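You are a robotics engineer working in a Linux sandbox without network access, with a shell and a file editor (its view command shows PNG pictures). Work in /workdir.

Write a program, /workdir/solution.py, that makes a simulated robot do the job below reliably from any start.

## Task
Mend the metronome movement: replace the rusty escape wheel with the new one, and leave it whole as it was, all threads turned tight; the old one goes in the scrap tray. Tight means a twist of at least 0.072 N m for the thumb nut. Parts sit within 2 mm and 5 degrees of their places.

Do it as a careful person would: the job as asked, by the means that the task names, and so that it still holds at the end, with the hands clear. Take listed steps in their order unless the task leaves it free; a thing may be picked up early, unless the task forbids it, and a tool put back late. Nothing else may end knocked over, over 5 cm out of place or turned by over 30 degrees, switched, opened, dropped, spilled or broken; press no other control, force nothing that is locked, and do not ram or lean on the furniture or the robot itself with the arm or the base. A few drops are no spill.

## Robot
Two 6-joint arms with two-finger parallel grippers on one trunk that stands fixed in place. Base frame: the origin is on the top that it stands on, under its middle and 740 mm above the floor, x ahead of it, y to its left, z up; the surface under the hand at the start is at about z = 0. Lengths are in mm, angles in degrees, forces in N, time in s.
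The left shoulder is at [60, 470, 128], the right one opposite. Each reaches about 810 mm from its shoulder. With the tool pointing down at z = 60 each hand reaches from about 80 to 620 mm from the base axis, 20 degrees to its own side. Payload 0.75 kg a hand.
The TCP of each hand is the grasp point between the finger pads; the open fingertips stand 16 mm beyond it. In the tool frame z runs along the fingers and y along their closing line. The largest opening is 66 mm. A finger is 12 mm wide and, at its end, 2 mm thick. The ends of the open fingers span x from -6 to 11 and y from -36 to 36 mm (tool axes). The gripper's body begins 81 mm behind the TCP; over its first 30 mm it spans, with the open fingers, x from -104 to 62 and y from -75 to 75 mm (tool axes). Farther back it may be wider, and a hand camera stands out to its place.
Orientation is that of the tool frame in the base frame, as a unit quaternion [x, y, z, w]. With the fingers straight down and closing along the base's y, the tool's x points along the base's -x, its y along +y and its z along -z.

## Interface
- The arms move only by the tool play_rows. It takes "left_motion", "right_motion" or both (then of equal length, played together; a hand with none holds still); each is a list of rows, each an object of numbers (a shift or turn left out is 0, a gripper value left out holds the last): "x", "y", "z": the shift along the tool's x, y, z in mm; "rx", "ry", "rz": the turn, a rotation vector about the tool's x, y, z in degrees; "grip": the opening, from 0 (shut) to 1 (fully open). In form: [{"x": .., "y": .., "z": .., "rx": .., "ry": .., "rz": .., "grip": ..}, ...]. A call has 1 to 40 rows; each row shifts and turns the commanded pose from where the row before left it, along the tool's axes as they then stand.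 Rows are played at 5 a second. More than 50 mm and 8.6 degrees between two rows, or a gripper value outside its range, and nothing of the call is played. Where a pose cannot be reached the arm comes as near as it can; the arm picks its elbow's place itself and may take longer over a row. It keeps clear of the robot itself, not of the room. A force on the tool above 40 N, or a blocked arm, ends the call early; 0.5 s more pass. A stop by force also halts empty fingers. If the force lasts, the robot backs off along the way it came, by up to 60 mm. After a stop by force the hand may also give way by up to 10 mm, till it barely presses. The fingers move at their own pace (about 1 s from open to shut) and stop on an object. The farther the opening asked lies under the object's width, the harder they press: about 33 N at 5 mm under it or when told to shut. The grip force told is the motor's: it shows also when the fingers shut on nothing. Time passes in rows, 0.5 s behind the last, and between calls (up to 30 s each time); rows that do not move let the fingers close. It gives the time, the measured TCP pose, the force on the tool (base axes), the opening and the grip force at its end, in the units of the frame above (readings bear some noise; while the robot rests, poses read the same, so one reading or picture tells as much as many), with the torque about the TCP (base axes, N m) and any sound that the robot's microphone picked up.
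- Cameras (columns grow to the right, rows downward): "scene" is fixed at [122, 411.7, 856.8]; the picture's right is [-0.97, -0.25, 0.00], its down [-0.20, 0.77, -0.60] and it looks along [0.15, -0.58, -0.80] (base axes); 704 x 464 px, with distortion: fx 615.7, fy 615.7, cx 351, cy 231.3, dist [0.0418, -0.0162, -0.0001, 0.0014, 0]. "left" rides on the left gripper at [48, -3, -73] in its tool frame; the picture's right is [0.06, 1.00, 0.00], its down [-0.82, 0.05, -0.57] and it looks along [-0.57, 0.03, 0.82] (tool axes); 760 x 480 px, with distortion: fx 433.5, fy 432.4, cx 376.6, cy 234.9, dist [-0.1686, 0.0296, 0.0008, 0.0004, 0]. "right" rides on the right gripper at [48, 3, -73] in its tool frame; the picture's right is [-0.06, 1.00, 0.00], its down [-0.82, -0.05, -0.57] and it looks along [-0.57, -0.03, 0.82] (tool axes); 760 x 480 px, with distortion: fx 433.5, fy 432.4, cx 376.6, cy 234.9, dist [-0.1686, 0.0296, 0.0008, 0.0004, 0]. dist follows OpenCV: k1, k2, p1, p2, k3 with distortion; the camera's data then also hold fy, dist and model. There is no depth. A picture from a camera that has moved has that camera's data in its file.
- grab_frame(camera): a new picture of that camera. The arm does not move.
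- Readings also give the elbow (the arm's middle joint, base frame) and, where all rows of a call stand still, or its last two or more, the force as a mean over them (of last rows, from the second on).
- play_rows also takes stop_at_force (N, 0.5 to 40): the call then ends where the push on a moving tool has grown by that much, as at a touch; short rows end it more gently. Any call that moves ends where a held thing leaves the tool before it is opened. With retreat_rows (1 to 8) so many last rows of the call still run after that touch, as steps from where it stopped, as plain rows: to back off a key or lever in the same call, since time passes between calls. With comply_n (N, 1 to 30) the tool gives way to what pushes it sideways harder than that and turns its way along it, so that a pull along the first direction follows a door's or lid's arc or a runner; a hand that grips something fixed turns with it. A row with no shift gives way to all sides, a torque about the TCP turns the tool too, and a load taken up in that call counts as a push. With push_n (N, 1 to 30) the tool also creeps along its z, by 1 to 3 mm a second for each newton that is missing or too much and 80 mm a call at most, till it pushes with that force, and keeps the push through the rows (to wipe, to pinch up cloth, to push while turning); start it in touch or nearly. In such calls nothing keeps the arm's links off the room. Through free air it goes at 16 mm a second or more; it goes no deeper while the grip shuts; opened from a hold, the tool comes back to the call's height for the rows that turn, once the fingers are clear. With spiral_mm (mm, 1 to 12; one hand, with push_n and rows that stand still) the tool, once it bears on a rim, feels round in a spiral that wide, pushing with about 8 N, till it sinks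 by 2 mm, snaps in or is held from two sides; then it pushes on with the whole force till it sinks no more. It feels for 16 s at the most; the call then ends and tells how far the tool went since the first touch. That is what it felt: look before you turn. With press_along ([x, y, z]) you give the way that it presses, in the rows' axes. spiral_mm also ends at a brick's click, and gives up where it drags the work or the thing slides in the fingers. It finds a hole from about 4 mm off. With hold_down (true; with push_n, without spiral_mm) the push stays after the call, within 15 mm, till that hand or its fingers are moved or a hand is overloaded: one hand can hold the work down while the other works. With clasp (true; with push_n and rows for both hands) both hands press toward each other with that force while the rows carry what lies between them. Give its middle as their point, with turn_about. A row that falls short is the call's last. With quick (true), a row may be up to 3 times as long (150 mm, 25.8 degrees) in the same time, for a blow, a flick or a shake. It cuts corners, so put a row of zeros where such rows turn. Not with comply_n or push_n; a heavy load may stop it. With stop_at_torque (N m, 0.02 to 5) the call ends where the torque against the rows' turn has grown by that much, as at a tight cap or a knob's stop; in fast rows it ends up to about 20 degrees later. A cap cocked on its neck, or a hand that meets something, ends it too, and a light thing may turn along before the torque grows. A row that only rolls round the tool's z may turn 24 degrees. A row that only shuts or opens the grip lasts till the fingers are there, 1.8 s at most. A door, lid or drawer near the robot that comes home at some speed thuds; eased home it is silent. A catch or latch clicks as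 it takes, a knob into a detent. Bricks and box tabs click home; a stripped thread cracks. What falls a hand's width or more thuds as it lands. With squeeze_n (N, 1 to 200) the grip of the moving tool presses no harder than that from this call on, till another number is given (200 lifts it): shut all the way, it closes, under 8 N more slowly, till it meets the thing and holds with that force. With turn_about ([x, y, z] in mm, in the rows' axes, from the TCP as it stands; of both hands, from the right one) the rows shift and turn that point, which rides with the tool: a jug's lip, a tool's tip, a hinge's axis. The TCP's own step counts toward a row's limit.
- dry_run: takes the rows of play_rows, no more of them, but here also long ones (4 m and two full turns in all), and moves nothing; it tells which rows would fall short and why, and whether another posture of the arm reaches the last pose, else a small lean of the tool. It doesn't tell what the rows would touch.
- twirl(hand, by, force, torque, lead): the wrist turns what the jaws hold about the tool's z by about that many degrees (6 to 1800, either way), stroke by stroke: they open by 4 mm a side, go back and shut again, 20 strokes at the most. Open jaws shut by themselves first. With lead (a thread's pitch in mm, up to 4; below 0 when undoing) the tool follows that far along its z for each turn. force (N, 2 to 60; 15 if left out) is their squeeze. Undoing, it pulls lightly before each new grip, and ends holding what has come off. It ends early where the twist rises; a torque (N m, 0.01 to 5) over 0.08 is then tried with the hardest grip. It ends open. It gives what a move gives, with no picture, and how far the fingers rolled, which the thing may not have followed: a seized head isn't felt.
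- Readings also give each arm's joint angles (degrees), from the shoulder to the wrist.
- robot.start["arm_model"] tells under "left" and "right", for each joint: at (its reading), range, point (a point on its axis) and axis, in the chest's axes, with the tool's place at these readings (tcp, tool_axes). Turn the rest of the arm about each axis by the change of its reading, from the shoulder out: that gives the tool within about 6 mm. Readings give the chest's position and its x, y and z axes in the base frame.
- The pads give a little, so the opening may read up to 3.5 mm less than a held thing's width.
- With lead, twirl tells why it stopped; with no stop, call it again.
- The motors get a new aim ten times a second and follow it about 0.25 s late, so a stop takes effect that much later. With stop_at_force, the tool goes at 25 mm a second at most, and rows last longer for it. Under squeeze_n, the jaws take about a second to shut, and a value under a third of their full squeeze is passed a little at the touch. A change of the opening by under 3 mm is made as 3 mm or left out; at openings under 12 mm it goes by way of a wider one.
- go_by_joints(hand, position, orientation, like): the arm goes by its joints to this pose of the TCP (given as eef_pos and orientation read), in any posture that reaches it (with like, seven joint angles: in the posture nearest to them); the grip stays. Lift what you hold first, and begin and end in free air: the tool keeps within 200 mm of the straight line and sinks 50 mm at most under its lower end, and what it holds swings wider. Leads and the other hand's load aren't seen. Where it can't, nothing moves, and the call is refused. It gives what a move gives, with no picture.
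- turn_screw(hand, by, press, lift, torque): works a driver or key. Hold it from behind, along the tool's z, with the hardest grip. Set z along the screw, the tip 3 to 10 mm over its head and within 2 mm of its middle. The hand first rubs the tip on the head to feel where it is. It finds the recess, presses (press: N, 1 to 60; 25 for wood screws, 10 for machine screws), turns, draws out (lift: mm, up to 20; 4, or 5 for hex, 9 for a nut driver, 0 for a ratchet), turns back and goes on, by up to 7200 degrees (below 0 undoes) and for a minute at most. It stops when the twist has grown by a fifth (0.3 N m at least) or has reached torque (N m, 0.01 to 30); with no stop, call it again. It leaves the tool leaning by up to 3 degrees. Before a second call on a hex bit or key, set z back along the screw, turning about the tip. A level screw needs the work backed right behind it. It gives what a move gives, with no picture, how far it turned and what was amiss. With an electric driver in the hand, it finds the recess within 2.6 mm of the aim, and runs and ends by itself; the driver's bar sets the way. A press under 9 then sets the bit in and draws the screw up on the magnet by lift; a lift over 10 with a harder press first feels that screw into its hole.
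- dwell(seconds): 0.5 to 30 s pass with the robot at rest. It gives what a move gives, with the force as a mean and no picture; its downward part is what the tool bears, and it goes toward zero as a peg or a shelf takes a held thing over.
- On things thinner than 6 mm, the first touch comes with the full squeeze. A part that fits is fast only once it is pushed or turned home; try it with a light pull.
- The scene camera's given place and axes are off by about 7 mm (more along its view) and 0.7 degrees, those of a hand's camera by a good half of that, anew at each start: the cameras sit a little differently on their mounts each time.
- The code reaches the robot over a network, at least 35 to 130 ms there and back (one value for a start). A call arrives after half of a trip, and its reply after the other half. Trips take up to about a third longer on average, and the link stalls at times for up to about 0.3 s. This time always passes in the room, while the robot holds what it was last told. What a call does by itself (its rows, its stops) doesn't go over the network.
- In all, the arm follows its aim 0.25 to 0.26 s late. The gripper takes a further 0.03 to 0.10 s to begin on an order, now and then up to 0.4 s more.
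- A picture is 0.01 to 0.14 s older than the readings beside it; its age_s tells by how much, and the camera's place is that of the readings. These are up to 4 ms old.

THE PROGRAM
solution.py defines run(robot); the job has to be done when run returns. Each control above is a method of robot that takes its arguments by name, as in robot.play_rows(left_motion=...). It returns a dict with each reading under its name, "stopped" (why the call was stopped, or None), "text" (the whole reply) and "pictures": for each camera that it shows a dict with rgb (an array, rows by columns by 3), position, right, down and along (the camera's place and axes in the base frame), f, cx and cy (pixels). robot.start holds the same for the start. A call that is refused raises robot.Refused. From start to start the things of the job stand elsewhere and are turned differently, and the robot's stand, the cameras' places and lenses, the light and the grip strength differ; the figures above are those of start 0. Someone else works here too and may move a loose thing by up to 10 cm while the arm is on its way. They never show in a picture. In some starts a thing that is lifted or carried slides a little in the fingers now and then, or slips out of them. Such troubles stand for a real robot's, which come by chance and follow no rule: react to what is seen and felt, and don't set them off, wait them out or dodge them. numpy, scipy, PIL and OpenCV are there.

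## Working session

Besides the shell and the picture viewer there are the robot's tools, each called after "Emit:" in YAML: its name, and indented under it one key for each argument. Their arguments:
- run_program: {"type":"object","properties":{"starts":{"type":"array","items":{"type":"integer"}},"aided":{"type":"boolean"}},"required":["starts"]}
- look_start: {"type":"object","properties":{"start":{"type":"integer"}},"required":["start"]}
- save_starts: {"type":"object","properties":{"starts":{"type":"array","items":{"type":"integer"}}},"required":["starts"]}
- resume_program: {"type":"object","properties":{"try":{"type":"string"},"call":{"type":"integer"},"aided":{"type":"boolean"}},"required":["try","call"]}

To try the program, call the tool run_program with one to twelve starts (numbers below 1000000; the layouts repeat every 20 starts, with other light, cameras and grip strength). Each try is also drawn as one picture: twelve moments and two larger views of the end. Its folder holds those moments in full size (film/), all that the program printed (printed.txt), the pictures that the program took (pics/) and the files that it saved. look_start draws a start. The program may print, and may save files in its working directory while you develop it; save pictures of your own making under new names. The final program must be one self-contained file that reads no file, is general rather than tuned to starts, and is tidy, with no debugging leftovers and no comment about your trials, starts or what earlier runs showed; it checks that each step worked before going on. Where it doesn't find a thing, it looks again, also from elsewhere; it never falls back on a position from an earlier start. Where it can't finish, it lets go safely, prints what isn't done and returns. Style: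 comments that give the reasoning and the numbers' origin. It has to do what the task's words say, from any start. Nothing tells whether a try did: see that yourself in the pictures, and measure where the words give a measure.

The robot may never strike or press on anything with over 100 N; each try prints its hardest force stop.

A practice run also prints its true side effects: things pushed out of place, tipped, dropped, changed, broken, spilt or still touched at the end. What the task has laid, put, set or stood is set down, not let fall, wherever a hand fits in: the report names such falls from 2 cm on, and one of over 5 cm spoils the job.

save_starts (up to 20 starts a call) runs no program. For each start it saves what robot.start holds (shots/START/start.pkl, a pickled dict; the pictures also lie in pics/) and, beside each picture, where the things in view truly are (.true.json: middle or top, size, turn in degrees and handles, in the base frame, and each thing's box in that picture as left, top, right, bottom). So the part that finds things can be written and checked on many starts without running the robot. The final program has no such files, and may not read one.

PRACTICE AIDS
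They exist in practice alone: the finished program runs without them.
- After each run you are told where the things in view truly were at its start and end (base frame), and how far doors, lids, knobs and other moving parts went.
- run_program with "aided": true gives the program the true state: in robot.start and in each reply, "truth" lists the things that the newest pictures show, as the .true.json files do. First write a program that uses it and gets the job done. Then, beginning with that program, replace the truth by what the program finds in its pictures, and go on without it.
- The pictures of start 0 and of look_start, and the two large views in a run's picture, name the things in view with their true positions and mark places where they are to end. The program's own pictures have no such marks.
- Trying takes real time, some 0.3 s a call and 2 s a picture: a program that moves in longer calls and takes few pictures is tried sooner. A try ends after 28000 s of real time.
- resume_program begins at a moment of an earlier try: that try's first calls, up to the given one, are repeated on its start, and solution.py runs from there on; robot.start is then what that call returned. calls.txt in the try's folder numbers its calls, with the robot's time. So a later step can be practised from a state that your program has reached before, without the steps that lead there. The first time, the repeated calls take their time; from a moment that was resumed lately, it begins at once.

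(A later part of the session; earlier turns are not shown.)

```bash
cd /workdir; ls; ls parts; wc -l parts/* expd.py exp1.py dev.py build.py
```

```text
an1.py
an2.py
an3.py
ba0.py
base.py
build.py
calib.py
ck.py
dev.py
exp1.py
exp2.py
exp_id.py
expc.py
expd.py
fits0.pkl
fits1.pkl
id1.py
id2.py
id3.py
id4.py
id5.py
kin.py
lg
model0.py
mont.py
mounts.pkl
old
parts
pics
plt.py
runs
shots
show.py
solution.py
start0
t1.py
t2.py
t3.py
t4.py
v.py
vis.py
10_geometry.py
20_tracker.py
25_shapes.py
30_arm.py
   82 parts/10_geometry.py
  248 parts/20_tracker.py
   78 parts/25_shapes.py
  392 parts/30_arm.py
  141 expd.py
   34 exp1.py
   24 dev.py
   31 build.py
 1030 total
```

```bash
cd /workdir; cat parts/10_geometry.py parts/20_tracker.py
```

```text
from functools import cached_property

import cv2
import numpy as np
from scipy.spatial import ConvexHull
from scipy.spatial.transform import Rotation


# --------------------------------------------------------------------------------------
# Rigid poses: 4 x 4 matrices, lengths in mm, angles in degrees.
# --------------------------------------------------------------------------------------

UP = np.array([0.0, 0.0, 1.0])


def rotation(vector):
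    return Rotation.from_rotvec(np.array(vector, float), degrees=True).as_matrix()


def rotvec(matrix):
    return Rotation.from_matrix(matrix).as_rotvec(degrees=True)


def pose(R=None, p=(0, 0, 0)):
    T = np.eye(4)
    if R is not None:
        T[:3, :3] = R
    T[:3, 3] = p
    return T


def shift(x=0.0, y=0.0, z=0.0):
    return pose(None, (x, y, z))


def spin(degrees):
    return pose(rotation((0, 0, degrees)))


def inverse(T):
    return pose(T[:3, :3].T, -T[:3, :3].T @ T[:3, 3])


def carry(T, points):
    return np.asarray(points, float) @ T[:3, :3].T + T[:3, 3]


def nudge(step, pivot=(0, 0, 0)):
    """The pose that turns by step[3:] about the pivot and then shifts by step[:3]."""
    R = rotation(step[3:])
    return pose(R, np.asarray(step[:3]) + pivot - R @ np.asarray(pivot, float))


def offset(T, pivot=(0, 0, 0)):
    """The inverse of nudge."""
    return np.r_[carry(T, pivot) - pivot, rotvec(T[:3, :3])]


def unit(v):
    v = np.asarray(v, float)
    return v / np.maximum(np.linalg.norm(v, axis=-1, keepdims=True), 1e-9)


def norm(v):
    return float(np.linalg.norm(v))


def angle_between(a, b):
    return float(np.degrees(np.arccos(np.clip(unit(a) @ unit(b), -1, 1))))


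def swing(a, b):
    """The smallest rotation that takes direction a to direction b."""
    return rotation(unit(np.cross(a, b)) * angle_between(a, b))


def heading(v):
    return float(np.degrees(np.arctan2(v[1], v[0])))


def wrap(degrees, period=360.0):
    return (degrees + period / 2) % period - period / 2


# --------------------------------------------------------------------------------------
# Seeing: a wire model of a thing is laid over the edges in a picture.
# --------------------------------------------------------------------------------------

class Shape:
    """A wire model: points along its edges, upright rods, and convex solids that hide things."""

    STEP = 1.2          # mm between edge points: some 5 px at working distance

    def __init__(self, pivot=(0, 0, 0)):
        self.pivot = np.array(pivot, float)
        self.steps = [nudge(0.01 * e, self.pivot) for e in np.eye(6)]
        self.points = np.zeros((0, 3))
        self.tangents = np.zeros((0, 3))
        self.rods = []
        self.solids = []

    def add(self, points, tangents):
        self.points = np.vstack([self.points, points])
        self.tangents = np.vstack([self.tangents, np.broadcast_to(unit(tangents), points.shape)])
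        return self

    def line(self, a, b, step=STEP):
        a, b = np.array(a, float), np.array(b, float)
        n = max(1, int(norm(b - a) / step))
        return self.add(a + np.outer((np.arange(n) + 1.0) / (n + 1), b - a), b - a)

    def outline(self, corners, z, step=STEP):
        for a, b in zip(corners, corners[1:] + corners[:1]):
            self.line((*a, z), (*b, z), step)
        return self

    def circle(self, x, y, r, z):
        a = np.linspace(0, 2 * np.pi, max(12, int(2 * np.pi * r / self.STEP)), endpoint=False)
        return self.add(np.c_[x + r * np.cos(a), y + r * np.sin(a), z + 0 * a],
                        np.c_[-np.sin(a), np.cos(a), 0 * a])

    def solid(self, corners):
        self.solids.append(np.unique(ConvexHull(corners).equations.round(6), axis=0))
        return self

    def prism(self, corners, z0, z1, step=STEP):
        for c in corners:
            self.line((*c, z0), (*c, z1), step)
        self.solid([(*c, z) for c in corners for z in (z0, z1)])
        return self.outline(corners, z0, step).outline(corners, z1, step)

    def cylinder(self, x, y, r, z0, z1, rims=(0, 1)):
        a = np.radians(np.arange(0, 360, 30))
        self.solid([(x + r * np.cos(t), y + r * np.sin(t), z) for t in a for z in (z0, z1)])
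        self.rods.append((x, y, r, z0, z1))
        for k in rims:
            self.circle(x, y, r, (z0, z1)[k])
        return self

    def joined(self, other, place=(0, 0, 0)):
        both = Shape(self.pivot).add(self.points, self.tangents)
        both.add(other.points + place, other.tangents)
        x, y, z = place
        both.rods = self.rods + [(a + x, b + y, r, z0 + z, z1 + z) for a, b, r, z0, z1 in other.rods]
        both.solids = self.solids + [np.c_[s[:, :3], s[:, 3] - s[:, :3] @ place] for s in other.solids]
        return both

    def edges(self, eye):
        """Edge points and their directions, with the rods' outlines as seen from eye."""
        points = [self.points]
        for x, y, r, z0, z1 in self.rods:
            to_eye = eye[:2] - (x, y)
            if norm(to_eye) > 3 * r:
                z = np.linspace(z0, z1, int((z1 - z0) / self.STEP) + 2)[1:-1]
                for side in (-1, 1):
                    a = np.radians(heading(to_eye)) + side * np.arccos(r / norm(to_eye))
                    points.append(np.c_[x + r * np.cos(a) + 0 * z, y + r * np.sin(a) + 0 * z, z])
        points = np.vstack(points)
        return points, np.vstack([self.tangents, np.tile(UP, (len(points) - len(self.points), 1))])

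    def hides(self, points, eye, margin):
        """Which points lie, seen from eye, behind a solid grown by margin."""
        hidden = np.zeros(len(points), bool)
        for planes in self.solids:
            height = points @ planes[:, :3].T + planes[:, 3] - margin
            rate = (eye - points) @ planes[:, :3].T
            with np.errstate(divide="ignore", invalid="ignore"):
                cut = -height / rate
            enter = np.where(rate < 0, cut, 0).max(axis=1)
            leave = np.where(rate > 0, cut, 1).min(axis=1)
            hidden |= np.maximum(enter, 0) < np.minimum(leave, 1)
        return hidden


class Picture:
    """A picture, its camera's pose (eye), and the shapes and poses of what may block the view."""

    EDGE = 0.022        # the least change of log colour per pixel that counts as an edge

    def __init__(self, shot, eye, blockers=()):
        self.rgb, self.eye, self.blockers = shot["rgb"], eye, list(blockers)
        self.height, self.width = self.rgb.shape[:2]
        self.focal = np.array([shot["f"], shot.get("fy", shot["f"])])
        self.centre = np.array([shot["cx"], shot["cy"]])
        self.dist = np.array(shot.get("dist", np.zeros(5)), float)
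        # In log colour an edge is as strong in shade as in light; the 14 keeps the grain of
        # dark parts down.
        self.log = cv2.GaussianBlur(np.log(self.rgb.astype(np.float32) + 14), (0, 0), 0.7)

    @cached_property
    def tensor(self):
        """The products xx, xy and yy of the picture's gradients."""
        gx, gy = (cv2.Sobel(self.log, cv2.CV_32F, *d) / 8 for d in ((1, 0), (0, 1)))
        return [v.mean(axis=2) for v in (gx * gx, gx * gy, gy * gy)]

    @cached_property
    def directions(self):
        """Cosine and sine of twice the edges' angle, so that an edge's two senses count alike."""
        xx, xy, yy = self.tensor
        return [cv2.GaussianBlur(v / (xx + yy + (2 * self.EDGE) ** 2), (0, 0), 1.2) for v in (xx - yy, 2 * xy)]

    def project(self, points):
        """Pixels of points. Those behind the camera, or beyond the lens model, fall outside."""
        ahead = (points - self.eye[:3, 3]) @ self.eye[:3, :3]
        xy = ahead[:, :2] / np.maximum(ahead[:, 2:], 1e-3)
        x, y = xy.T
        k1, k2, p1, p2, k3 = self.dist
        r2 = np.minimum(x * x + y * y, 2.5)
        x, y = np.clip(x, -2, 2), np.clip(y, -2, 2)
        xy = xy * (1 + r2 * (k1 + r2 * (k2 + r2 * k3)))[:, None] + np.c_[
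            2 * p1 * x * y + p2 * (r2 + 2 * x * x), p1 * (r2 + 2 * y * y) + 2 * p2 * x * y]
        return np.clip(xy * self.focal + self.centre, -9999, 9999)

    def ground(self, pixels, height):
        """The points at this height that the pixels show."""
        K = np.diag([*self.focal, 1.0])
        K[:2, 2] = self.centre
        xy = cv2.undistortPointsIter(np.array(pixels, float).reshape(-1, 1, 2), K, self.dist, None,
                                     None, (cv2.TERM_CRITERIA_COUNT, 20, 0))[:, 0]
        rays = np.c_[xy, np.ones(len(xy))] @ self.eye[:3, :3].T
        return self.eye[:3, 3] + rays * (height - self.eye[2, 3]) / np.minimum(rays[:, 2:], -0.05)

    def shows(self, points):
        pixels = self.project(points)
        shown = np.all((pixels > 4) & (pixels < (self.width - 5, self.height - 5)), axis=1)
        for shape, T in self.blockers:
            back = inverse(T)
            shown[shown] = ~shape.hides(carry(back, points[shown]), carry(back, self.eye[:3, 3]), 0.3)
        return shown

    @staticmethod
    def sample(image, pixels):
        pixels = pixels.astype(np.float32)
        return cv2.remap(image, pixels[..., 0], pixels[..., 1], cv2.INTER_LINEAR,
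                         borderMode=cv2.BORDER_REPLICATE)

    def visible(self, shape, T):
        """The shape's edge points in view, their pixels, and the edges' normals in the picture."""
        eye = carry(inverse(T), self.eye[:3, 3])
        points, tangents = shape.edges(eye)
        keep = self.shows(carry(T, points))
        keep &= np.abs(np.sum(tangents * unit(points - eye), axis=1)) < 0.96     # not end-on
        keep[keep] = ~shape.hides(points[keep], eye, -0.15)
        points, tangents = points[keep], tangents[keep]
        pixels = self.project(carry(T, points))
        along = unit(self.project(carry(T, points + 0.1 * tangents)) - pixels)
        return points, pixels, along[:, ::-1] * (1, -1)

    def nearest_edges(self, pixels, normals, reach):
        """How far along its normal each point's edge lies, and how strong it is (0 to 1)."""
        line = pixels[:, None] + np.arange(-reach - 2, reach + 3)[None, :, None] * normals[:, None]
        along = (normals[:, ::-1] * (1, -1))[:, None]
        colour = sum(self.sample(self.log, line + k * along) for k in (-1.5, 0, 1.5)) / 3
        s = np.sqrt(np.mean((colour[:, 2:] - colour[:, :-2]) ** 2, axis=2)) / 2
        left, mid, right = s[:, :-2], s[:, 1:-1], s[:, 2:]
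        steps = np.arange(-reach, reach + 1)
        worth = ((mid >= left) & (mid > right) & (mid > self.EDGE)) * mid / (mid + 4 * self.EDGE)
        worth = worth * np.exp(-0.5 * (steps / (0.6 * reach)) ** 2)
        best = worth.argmax(axis=1)
        a, b, c = (v[np.arange(len(s)), best] for v in (left, mid, right))
        fine = np.clip(0.5 * (a - c) / np.minimum(a - 2 * b + c, -1e-6), -0.5, 0.5)
        return steps[best] + fine, (worth.max(axis=1) > 0) * b / (b + 2 * self.EDGE)

    def measure(self, shape, T, reach):
        """A row for each edge point in view: the pixels to its edge, that edge's strength, and the
        pixels by which the point moves for each mm and degree of the shape."""
        points, pixels, normals = self.visible(shape, T)
        if len(points) == 0:
            return np.zeros((0, 8))
        moved = (self.project(carry(T @ step, points)) for step in shape.steps)
        slopes = [np.sum((m - pixels) * normals, axis=1) / 0.01 for m in moved]
        return np.transpose([*self.nearest_edges(pixels, normals, reach), *slopes])

    def slides(self, shape, T, mm, count):
        """Poses slid level, by up to about mm, to where most edges fit."""
        _, pixels, normals = self.visible(shape, T)
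        if len(pixels) < 8:
            return []
        pivot = carry(T, shape.pivot)
        radius = int(mm * self.focal[0] / norm(pivot - self.eye[:3, 3])) + 1
        cos2, sin2 = (np.pad(v, radius) for v in self.directions)
        score = np.zeros((2 * radius + 1,) * 2, np.float32)
        for (u, v), (a, b) in zip(pixels.round().astype(int), normals):
            window = np.s_[v:v + 2 * radius + 1, u:u + 2 * radius + 1]
            score += cos2[window] * float(a * a - b * b) + sin2[window] * float(2 * a * b)
        peaks = np.argwhere(score == cv2.dilate(score, np.ones((7, 7))))
        peaks = peaks[np.argsort(-score[tuple(peaks.T)])[:count], ::-1] - radius
        ends = self.ground(pixels.mean(axis=0) + np.vstack([(0, 0), peaks]), pivot[2])
        return [shift(*(end - ends[0])) @ T for end in ends[1:]]


class Fit:
    """A shape's pose, and how well the pictures bear it out."""

    def __init__(self, T, matched, shown, info):
        self.T, self.matched, self.shown, self.info = T, matched, shown, info
        self.share = matched / max(shown, 1)
        self.score = matched - 0.3 * shown      # by chance, about 0.3 of the points find an edge


def best(fits):
    return max(fits, key=lambda fit: fit.score)


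def refine(pictures, shape, T, sigma, reaches=(7, 5, 4, 3, 2, 2), prior=None):
    """Robust least squares on the edges. sigma (mm and degrees, the shape's axes) tells how far
    the shape may be from the prior pose."""
    prior = T if prior is None else prior
    stiffness = np.diag(1 / np.asarray(sigma, float) ** 2)
    for reach in reaches:
        table = np.vstack([picture.measure(shape, T, reach) for picture in pictures])
        if len(table) < 8:
            return Fit(T, 0, len(table), np.zeros((6, 6)))
        gap, strength, J = table[:, 0], table[:, 1], table[:, 2:]
        away = offset(inverse(prior) @ T, shape.pivot)
        step = np.zeros(6)
        for width in (reach, 0.6 * reach, 0.4 * reach, 0.4 * reach):
            miss = gap - J @ step
            # Neighbouring points err alike, so each counts as if it scattered by 1.5 px.
            weight = strength / (1 + (miss / width) ** 2) ** 2 / 1.5 ** 2
            info = J.T @ (J * weight[:, None])
            step = np.linalg.solve(info + stiffness, J.T @ (weight * gap) - stiffness @ away)
        T = T @ nudge(step, shape.pivot)
    return Fit(T, float(np.sum((strength > 0) * np.exp(-0.5 * (miss / 0.9) ** 2))), len(table), info)


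def locate(pictures, shape, T, sigma, mm, count=2):
    """The best fit from the guess T and from its most promising slides by up to mm."""
    starts = [T] + pictures[0].slides(shape, T, mm, count)
    return best(refine(pictures, shape, start, sigma) for start in starts)
```

```bash
cd /workdir; cat parts/25_shapes.py parts/30_arm.py
```

```text
# --------------------------------------------------------------------------------------
# The things' shapes, measured in close pictures. The movement's frame has its origin on the
# table under the middle of its base, y along its length toward the two nuts that stand side by side.
# --------------------------------------------------------------------------------------

BOARD = 13.0                            # height of the workboard's top
PLATE_FOOT, PLATE_TOP = 58.0, 59.9
NUT_RADIUS, NUT_HEIGHT = 7.36, 11.0
STUD_TOP, PIN_TOP = 69.0, 62.0          # of the nuts' studs, and of the pins that the wheels turn on
WHEEL_FOOT, WHEEL_HEIGHT, WHEEL_RADIUS = 33.0, 24.0, 11.5
STUDS = [(-18.95, -38.84), (-21.0, 38.24), (21.0, 38.24)]
ESCAPE, CENTRE, BARREL = (4.0, -18.78), (-6.03, -3.25), (0.0, 20.3)     # the arbors
KNOB, KNOB_HALF, KNOB_TOP = (13.08, 5.4), 6.75, 74.0
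OUTLINE = [(-27, -45.5), (12.3, -45.5), (27, -30.75), (27, 45.5), (-27, 45.5)]


def box(x, y, half_x, half_y):
    return [(x - half_x, y - half_y), (x + half_x, y - half_y), (x + half_x, y + half_y), (x - half_x, y + half_y)]


def frame_shape():
    shape = Shape((0, 0, 55))
    base = box(0, 0, 41.7, 59.6)
    shape.outline(base, 30, 2.5).solid([(*c, z) for c in base for z in (BOARD, 30)])
    shape.prism(OUTLINE, 30, 32.1, 2)
    for x, y in STUDS:
        shape.cylinder(x, y, 3.7, 32.1, PLATE_FOOT - 0.2).cylinder(x, y, 2, PLATE_FOOT, STUD_TOP - 1.5, ())
    for x, y in (ESCAPE, CENTRE, BARREL):
        shape.cylinder(x, y, 1.5, WHEEL_FOOT, PIN_TOP - 1.2, ())
    shape.cylinder(*CENTRE, 14.1, 46.5, 49.2, (1,)).cylinder(*CENTRE, 3.4, 49.2, 56.9)
    return shape.cylinder(*BARREL, 16, 33, 45.1, (1,)).cylinder(*BARREL, 3.3, 45.1, 56.9)


def wheel_shape():
    """Its origin is the middle of its tube's foot."""
    shape = Shape((0, 0, 21)).cylinder(0, 0, 3.3, 0, 18, (0,)).cylinder(0, 0, WHEEL_RADIUS, 18, 20.8, (1,))
    return shape.cylinder(0, 0, 4.4, 20.8, WHEEL_HEIGHT - 0.1).circle(0, 0, 1.8, WHEEL_HEIGHT - 0.1)


def plate_shape():
    """Its origin is on its underside."""
    top, knob = PLATE_TOP - PLATE_FOOT, KNOB_TOP - PLATE_FOOT
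    shape = Shape((0, 0, top)).prism(OUTLINE, 0, top).prism(box(*KNOB, KNOB_HALF, KNOB_HALF), top, knob)
    shape.outline([(9.61, -35.53), (20.88, -25.7), (20.88, -7.77), (9.61, -7.77)], top)
    for x, y in (ESCAPE, CENTRE, BARREL):
        shape.circle(x, y, 2.15, top)
    return shape.circle(*KNOB, 2, knob + 0.2)


def nut_shape():
    """Its origin is the middle of its underside."""
    shape = Shape((0, 0, NUT_HEIGHT)).cylinder(0, 0, NUT_RADIUS, 0, NUT_HEIGHT, (1,))
    return shape.circle(0, 0, 2.06, NUT_HEIGHT)


def finger_shape(width):
    """The fingers' outlines as their own camera sees them, in the tool's frame."""
    shape = Shape((0, 0, 16))
    for side, flare in ((-1, 15.4), (1, 16.8)):
        def at(x, y, z):
            return x, side * (width / 2 + y), z
        shape.line(at(8.7, 1.65, 16), at(14.7, flare, -15)).line(at(-1.2, -0.15, 16), at(-19.9, 5.2, -35))
        shape.line(at(8.7, -0.15, 16), at(-1.2, -0.15, 16), 0.5).line(at(8.7, 0.05, 16), at(8.7, 1.45, 16), 0.3)
    return shape


def finger_solids(width):
    shape = Shape()
    for side in (-1, 1):
        shape.solid([(x, side * (width / 2 + y), z) for x, y, z in (
            (9.2, -0.4, 16.5), (-1.7, -0.4, 16.5), (9.2, 2.2, 16.5), (-1.7, 2.2, 16.5),
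            (25, 3, -60), (25, 42, -60), (-30, 7, -60), (-30, 42, -60))])
    return shape


FRAME, PLATE, NUT, WHEEL = frame_shape(), plate_shape(), nut_shape(), wheel_shape()


# --------------------------------------------------------------------------------------
# The arm: its geometry, its friction, and where it truly is.
# --------------------------------------------------------------------------------------

OPENING = 66.0                          # mm between the open fingers
TIP = 16.0                              # mm from the TCP to the fingertips
DOWN = np.diag([-1.0, 1.0, -1.0])       # fingers down, closing along y


def hand(point, yaw):
    """The tool pointing down; at yaw 0 its camera is on the near side, and it closes along y."""
    return pose(rotation((0, 0, yaw)) @ DOWN, point)


class Trouble(Exception):
    """A step did not work, and trying again did not help."""


class Chain:
    """Kinematics of one arm in the base frame, from the start's arm model."""

    JOINTS = [0, 1, 3, 4, 5, 6]         # the third of the seven readings belongs to no joint

    def __init__(self, model, chest):
        self.at, self.range, points, axes = (
            np.array(model[key], float)[self.JOINTS] for key in ("at", "range", "point", "axis"))
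        self.points, self.axes = points + chest, unit(axes)
        self.end = pose(Rotation.from_matrix(np.transpose(model["tool_axes"])).as_matrix(),
                        np.add(model["tcp"], chest))

    def links(self, q):
        """A point on each joint's axis, the axes, and the tool's pose."""
        T, points, axes = np.eye(4), [], []
        for R, p, a in zip(rotation(self.axes * (q - self.at)[:, None]), self.points, self.axes):
            points.append(carry(T, p))
            axes.append(T[:3, :3] @ a)
            T = T @ pose(R, p - R @ p)
        return np.array(points), np.array(axes), T @ self.end

    def tool(self, q):
        return self.links(q)[2]

    def gap(self, q, goal):
        """The way from the tool to the goal, and the Jacobian, in mm and degrees."""
        points, axes, T = self.links(q)
        J = np.c_[np.radians(np.cross(axes, T[:3, 3] - points)), axes].T
        return offset(goal @ inverse(T), T[:3, 3]), J

    def solve(self, goal, q):
        for _ in range(30):
            miss, J = self.gap(q, goal)
            if np.abs(miss).max() < 1e-3:
                return q
            step = np.linalg.lstsq(J, miss, rcond=None)[0]
            q = q + step * min(1, 20 / np.abs(step).max())
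        return None

    def joints(self, coarse, tool):
        """The joint angles are told to 0.1 degrees, a millimetre at the tool; the told pose
        refines them. Each reading is weighed by its rounding and noise."""
        miss, J = self.gap(coarse, tool)
        scatter = np.repeat([0.07, 0.05], 3)
        A = np.vstack([J / scatter[:, None], np.eye(6) / 0.03])
        return coarse + np.linalg.lstsq(A, np.r_[miss / scatter, np.zeros(6)], rcond=None)[0]

    def sag(self, q):
        """Degrees by which the wrist's two joints bend, unread, under the hand's weight."""
        points, axes, T = self.links(q)
        weights = [(4.4, (points[4] + points[5]) / 2), (6.9, carry(T, (-8, 0, -85)))]     # N, mm
        torque = sum(np.cross(centre - points[4], -weight * UP) for weight, centre in weights) / 1000
        return (axes @ torque) * (0, 0, 0, 0.5, 0.33, 0)                                  # degrees per N m


class Friction:
    """A joint stays put while its aim is within a band about it, but for a slow creep toward the
    aim. Every moving call scatters the aims by about a millimetre at the tool, so a joint that
    slips lands coarsely, while one that only creeps can be steered finely. The middle and width
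    of each band are learnt from every free move by a Kalman filter."""

    CREEP = np.array([12.0, 25.0, 13.0, 10.0, 9.0, 15.0])           # s, time constants
    BAND = np.array([0.16, 0.8, 0.6, 0.3, 0.35, 0.3])               # degrees, usual half widths
    SCATTER = np.array([0.06, 0.15, 0.2, 0.13, 0.17, 0.16])         # degrees, of the aims

    def __init__(self):
        self.middle, self.band = np.zeros(6), self.BAND.copy()
        self.cov = np.array([np.diag([0.3, 0.25 * b]) ** 2 for b in self.BAND])

    def doubt(self, degrees):
        self.cov[:, 0, 0] += np.square(degrees)

    def follow(self, q, aims, middle, band):
        for aim in aims:
            pull = aim - middle - q
            held = np.clip(pull, -band, band)
            q = q + pull - held + held * 0.2 / self.CREEP            # a row lasts 0.2 s
        return q

    def learn(self, before, aims, after):
        aims = list(aims) + [aims[-1]] * 3                          # the pause behind the last row
        travel = np.abs(np.diff([before] + aims, axis=0)).sum(axis=0).max()
        self.doubt(self.SCATTER * (0.1 + 0.1 * np.sqrt(travel)))
        expected, *others = (self.follow(before, aims, self.middle + a, self.band + b)
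                             for a, b in ((0, 0), (0.05, 0), (0, 0.05)))
        H = np.transpose([(other - expected) / 0.05 for other in others])
        spread = np.einsum("jab,jb->ja", self.cov, H)
        shaken = min(travel / 10, 1)
        total = np.sum(H * spread, axis=1) + self.SCATTER ** 2 * (H[:, 0] ** 2 + shaken ** 2) + 0.015 ** 2
        surprise = np.clip(after - expected, -2.5 * np.sqrt(total), 2.5 * np.sqrt(total))
        gain = spread / total[:, None]
        self.middle = self.middle + gain[:, 0] * surprise
        self.band = np.clip(self.band + gain[:, 1] * surprise, 0.5 * self.BAND, 1.6 * self.BAND)
        self.cov = self.cov - gain[:, :, None] * spread[:, None, :]


class Calibration:
    """Where the hand, its camera and the movement truly are: an iterated Kalman filter on the
    joints' zero errors, the camera's seat, the base's height and tilt, the movement's place (it
    stands loose on the board) and a small rest that holds only near the present posture. The
    priors are the errors that the robot's description gives."""

    JOINTS, SEAT, BASE, PLACE, REST = slice(0, 6), slice(6, 12), slice(12, 15), slice(15, 18), slice(18, 24)
    REST_SIGMA = np.array([0.3, 0.3, 0.4, 0.12, 0.12, 0.1])
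    PIVOT = np.array([0.0, 0.0, TIP])

    def __init__(self, chain, camera):
        self.chain, self.camera = chain, camera
        self.x = np.zeros(24)
        self.cov = np.diag(np.r_[0.01, 0.8, 0.8, 3, 1.5, 3.5, 3.5, 3.5, 3.5, 0.4, 0.5, 0.3,
                                 1.5, 0.05, 0.05, 20, 20, 6, self.REST_SIGMA] ** 2)
        self.last = None

    def base(self, x=None):
        return nudge(np.r_[0, 0, (self.x if x is None else x)[self.BASE], 0])

    def place(self, x=None):
        east, north, yaw = (self.x if x is None else x)[self.PLACE]
        return shift(east, north) @ spin(yaw)

    def jolt(self, mm, degrees):
        """The movement may have slid by about this much."""
        self.cov[self.PLACE, self.PLACE] += np.diag([mm, mm, degrees]) ** 2

    def tool(self, q, x=None):
        x = self.x if x is None else x
        T = self.base(x) @ self.chain.tool(q + x[self.JOINTS] + self.chain.sag(q))
        return nudge(x[self.REST], carry(T, self.PIVOT)) @ T

    def mount(self, x=None):
        return nudge((self.x if x is None else x)[self.SEAT], self.PIVOT) @ self.camera

    def eye(self, q, x=None):
        return self.tool(q, x) @ self.mount(x)

    def solve(self, goal, q):
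        """The joint readings at which the tool is truly at the goal, or None."""
        goal = inverse(nudge(self.x[self.REST], carry(goal, self.PIVOT)) @ self.base()) @ goal
        q = self.chain.solve(goal, q)
        return None if q is None else q - self.x[self.JOINTS] - self.chain.sag(q)

    def moved(self, q):
        """The rest is forgotten over some 60 mm or 60 degrees."""
        T = self.chain.tool(q)
        if self.last is not None:
            keep = np.ones(24)
            keep[self.REST] = np.exp(-(norm(offset(inverse(self.last) @ T)) / 60) ** 2)
            self.x = self.x * keep
            self.cov = self.cov * np.outer(keep, keep)
            self.cov[self.REST, self.REST] += np.diag(self.REST_SIGMA ** 2 * (1 - keep[-1] ** 2))
        self.last = T

    def slopes(self, miss, x):
        here = miss(x)
        return here, np.transpose([(here - miss(x + 0.01 * e)) / 0.01 for e in np.eye(24)])

    def spread(self, expected, pivot):
        """The standard deviations of a shape's expected pose in the camera, in the shape's axes."""
        back = inverse(expected(self.x))
        H = self.slopes(lambda x: offset(back @ expected(x), pivot), self.x)[1]
        return np.sqrt(np.diag(H @ self.cov @ H.T))

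    def learn(self, expected, fit, pivot, floor):
        """Takes in a fit of a shape whose pose in the camera should be expected(x). No fit is
        trusted beyond floor (mm and degrees), as the wire models are not perfect."""
        noise = np.linalg.inv(fit.info + 1e-4 * np.eye(6)) + np.diag(np.square(floor))
        x = self.x
        for _ in range(3):
            miss, H = self.slopes(lambda x: offset(inverse(expected(x)) @ fit.T, pivot), x)
            gain = self.cov @ H.T @ np.linalg.inv(H @ self.cov @ H.T + noise)
            x = self.x + gain @ (miss + H @ (x - self.x))
        self.x, self.cov = x, self.cov - gain @ H @ self.cov


class Arm:
    """One arm. Poses are those of the true tool, in the base frame as this arm reckons it."""

    def __init__(self, robot, side):
        self.robot, self.side = robot, side
        self.chain = Chain(robot.start["arm_model"][side], robot.start["chest position"])
        self.friction = Friction()
        self.read(robot.start)
        self.command = self.reading
        shot = robot.start["pictures"][side]
        axes = Rotation.from_matrix(np.transpose([shot["right"], shot["down"], shot["along"]]))
        self.calibration = Calibration(self.chain, inverse(self.reading) @ pose(axes.as_matrix(), shot["position"]))

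    def read(self, reply):
        def value(name):
            return reply[f"{self.side}_{name}"]
        self.reading = pose(Rotation.from_quat(value("orientation")).as_matrix(), value("eef_pos"))
        self.q = self.chain.joints(np.array(value("joint angles"))[Chain.JOINTS], self.reading)
        self.width = value("grip_width")
        self.reply = reply

    @property
    def tool(self):
        return self.calibration.tool(self.q)

    @property
    def eye(self):
        return self.calibration.eye(self.q)

    @property
    def place(self):
        return self.calibration.place()

    def solve(self, goal, margin=6):
        """The usual posture (elbow up, wrist not flipped) for a goal, or None if it is out of reach."""
        local = inverse(self.calibration.base()) @ goal
        way = local[:3, 3] - 200 * local[:3, 2] - self.chain.points[0]       # shoulder to wrist
        now = self.chain.points[4] - self.chain.points[0]
        turn = wrap(heading(way) - heading(now)) * self.chain.axes[0, 2]
        q = np.array([self.chain.at[0] + turn, 20, 80, 0, 80, 0])
        q[5] = -heading((inverse(self.chain.tool(q)) @ local)[:2, 0])
        q = self.calibration.solve(goal, q)
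        if q is None:
            return None
        q[5] = wrap(q[5])
        inside = np.all((q > self.chain.range[:, 0] + margin) & (q < self.chain.range[:, 1] - margin))
        return q if inside else None

    def bearing(self, point):
        return heading(point - self.chain.points[0])

    def leaned(self, goal, pivot, outward, sideways=0.0):
        """The goal, leaned about the pivot so that the fingers point away from the shoulder."""
        return nudge(np.r_[0, 0, 0, rotation((0, 0, self.bearing(pivot))) @ (sideways, -outward, 0)], pivot) @ goal

    def within_reach(self, goal, pivot):
        """The goal, leaned outward about the pivot as little as the arm's reach allows, or None."""
        options = (self.leaned(goal, pivot, lean) for lean in range(0, 50, 5))
        return next((T for T in options if self.solve(T, margin=12) is not None), None)

    def viewing(self, point, distance, turn=165, lean=35):
        """The pose from which the camera has the point at this distance, 14 degrees above the
        picture's middle, where the fingers do not hide it. With the turn and lean as given the
        camera looks straight down, and the arm reaches far."""
        mount = self.calibration.mount()
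        tool = hand((0, 0, 0), self.bearing(point) + turn) @ mount
        goal = pose(tool[:3, :3], point - distance * tool[:3, :3] @ unit((0, -0.25, 1))) @ inverse(mount)
        return self.within_reach(self.leaned(goal, point, lean), point)

    def rows(self, aims):
        """One row for each aim (joint angles)."""
        rows = []
        for aim in aims:
            T = self.chain.tool(aim)
            step = offset(inverse(self.command) @ T)
            if np.abs(step).max() < 0.06:       # the robot takes so small a row for standing still
                step = np.zeros(6)
            rows.append(dict(zip(("x", "y", "z", "rx", "ry", "rz"), step.tolist())))
            self.command = self.command @ nudge(step)
        return rows

    def rolls(self, degrees, pace=24):
        """Rows that turn the last joint alone; positive is anticlockwise seen from behind the hand."""
        count = int(np.ceil(abs(degrees) / pace))
        self.command = self.command @ spin(-degrees)
        return [{"rz": -float(degrees) / count} for _ in range(count)]

    @staticmethod
    def grips(width):
        return [{"grip": float(np.clip(width / OPENING, 0, 1))}]

    def send(self, rows, **options):
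        """Plays the rows; False if they were stopped."""
        self.read(self.robot.play_rows(**{f"{self.side}_motion": rows}, **options))
        log("play", self.side, len(rows), "t", self.reply["t"], "pos", self.tool[:3, 3], "w", self.width, self.reply["stopped"])
        if self.reply["stopped"]:
            self.command = self.reading
            self.friction.doubt(0.4)
        return not self.reply["stopped"]

    def play(self, aims, grip=None, free=True, **options):
        """free: nothing is touched on the way, so that the move tells about the friction."""
        for first in range(0, len(aims), 40):
            before, part = self.q, aims[first:first + 40]
            rows = self.rows(part)
            if grip is not None:
                rows[0].update(self.grips(grip)[0])
            if not self.send(rows, **options):
                return False
            if free:
                self.friction.learn(before, part, self.q)
        return True

    def line(self, goal, speed):
        """Joint angles, row by row, along a straight line to the goal, easing in and out."""
        end, start = self.solve(goal, margin=2), self.tool
        if end is None:
            raise Trouble("a place is out of reach")
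        # The easing's top speed is 1.5 times its mean; a row may turn by 8.6 degrees.
        turn = (end - self.q) @ self.chain.links((self.q + end) / 2)[1]
        count = int(np.ceil(1.5 * max(norm(goal[:3, 3] - start[:3, 3]) / speed * 5, norm(turn) / 6))) + 1
        path = []
        for s in np.arange(1, count + 1) / count:
            s = s * s * (3 - 2 * s)
            q = self.q + s * (end - self.q)
            between = pose(self.calibration.tool(q)[:3, :3], (1 - s) * start[:3, 3] + s * goal[:3, 3])
            straight = self.calibration.solve(between, q)
            path.append(q if straight is None else straight)
        return path

    def move(self, goal, speed=120, grip=None, **options):
        """A straight move at up to speed mm/s. Each joint's aim leads by its band, and ends in
        the band's middle, so that the arm then stands still."""
        path = self.line(goal, speed)
        way = np.clip((path[-1] - self.q) / (0.3 * self.friction.band), -1, 1)
        steps = np.diff([self.q] + path, axis=0)
        leads = [np.where(np.abs(step) > 0.02, np.sign(step), way) for step in steps]
        for k in range(1, len(leads)):
            leads[k] = np.where(np.abs(steps[k]) > 0.02, leads[k], leads[k - 1])
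        aims = [q + self.friction.middle + lead * self.friction.band for q, lead in zip(path, leads)]
        return self.play(aims + aims[-1:] + [path[-1] + self.friction.middle], grip, **options)

    def miss(self, goal, point):
        """How far a point of the tool is from its goal, and the turn that is missing."""
        return offset(goal @ inverse(self.tool), carry(self.tool, point))

    def levers(self, q, point):
        """mm that a point of the tool moves for each joint's degree."""
        points, axes, T = self.chain.links(q)
        return np.radians(np.cross(axes, carry(T, point) - points)).T

    def settle(self, goal, across=0.4, along=0.8, point=(0, 0, TIP), tries=24):
        """Small pushes until a point of the tool is within these bounds of its goal. The wrist's
        joints only stick or jump, so they are pushed only when well off, and the three big
        joints make up for them. Each call ends at rest, so any may be the last."""
        end = self.calibration.solve(goal, self.q)
        friction = self.friction
        for count in range(tries):
            miss = self.miss(goal, point)
            slack = 1 + max(count - 6, 0) / 10
            if end is None or (norm(miss[:2]) < across * slack and abs(miss[2]) < along * slack
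                               and norm(miss[3:]) < (0.45 + across / 2) * slack):
                break
            step = end - self.q
            step[3:] *= np.abs(step[3:]) > 0.25 + across / 4
            J = self.levers(self.q, point)
            step[:3] = np.linalg.solve(J[:, :3], miss[:3] - J[:, 3:] @ step[3:])
            # A short push overshoots by about as much as it exceeds the band.
            lead = 0.8 * friction.band * np.clip(step / (0.06, 0.12, 0.15, 0.1, 0.1, 0.1), -1, 1) + 0.6 * step
            self.play([self.q + friction.middle + lead] * 2 + [self.q + friction.middle + step])
        log("settle", count, miss)

    def raised(self, goal, mm):
        """The goal, raised by the shoulder's joint alone."""
        q = self.calibration.solve(goal, self.q)
        q[1] += mm / self.levers(q, (0, 0, TIP))[2, 1]
        return self.calibration.tool(q)

    def sink(self, height, press=5.0):
        """Lowers the TCP to this height with the shoulder's joint alone, which strays least. False
        if something holds it up although the aim lies press mm deeper than friction asks."""
        friction, start, extra = self.friction, self.q.copy(), 0.0
        per_mm = np.eye(6)[1] / -self.levers(start, (0, 0, TIP))[2, 1]
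        while True:
            left, before = self.tool[2, 3] - height, self.tool[2, 3]
            if left < 0.5 or extra > press:
                return left < 0.5
            here = np.where(per_mm != 0, self.q, start) + friction.middle
            lead = np.sign(per_mm) * friction.band + extra * per_mm
            ramp = [here + lead + s * min(left, 4) * per_mm for s in (0.25, 0.5, 0.75, 1, 1)]
            self.play(ramp + [here + min(left, 4) * per_mm], free=False)
            log("sink", left, extra, before - self.tool[2, 3])
            extra += 2.0 * (before - self.tool[2, 3] < 0.6 * min(left, 4))

    def look(self):
        self.calibration.moved(self.q)
        shot = self.robot.grab_frame(camera=self.side)["pictures"][self.side]
        return Picture(shot, self.eye, [(finger_solids(self.width), self.tool)])
```

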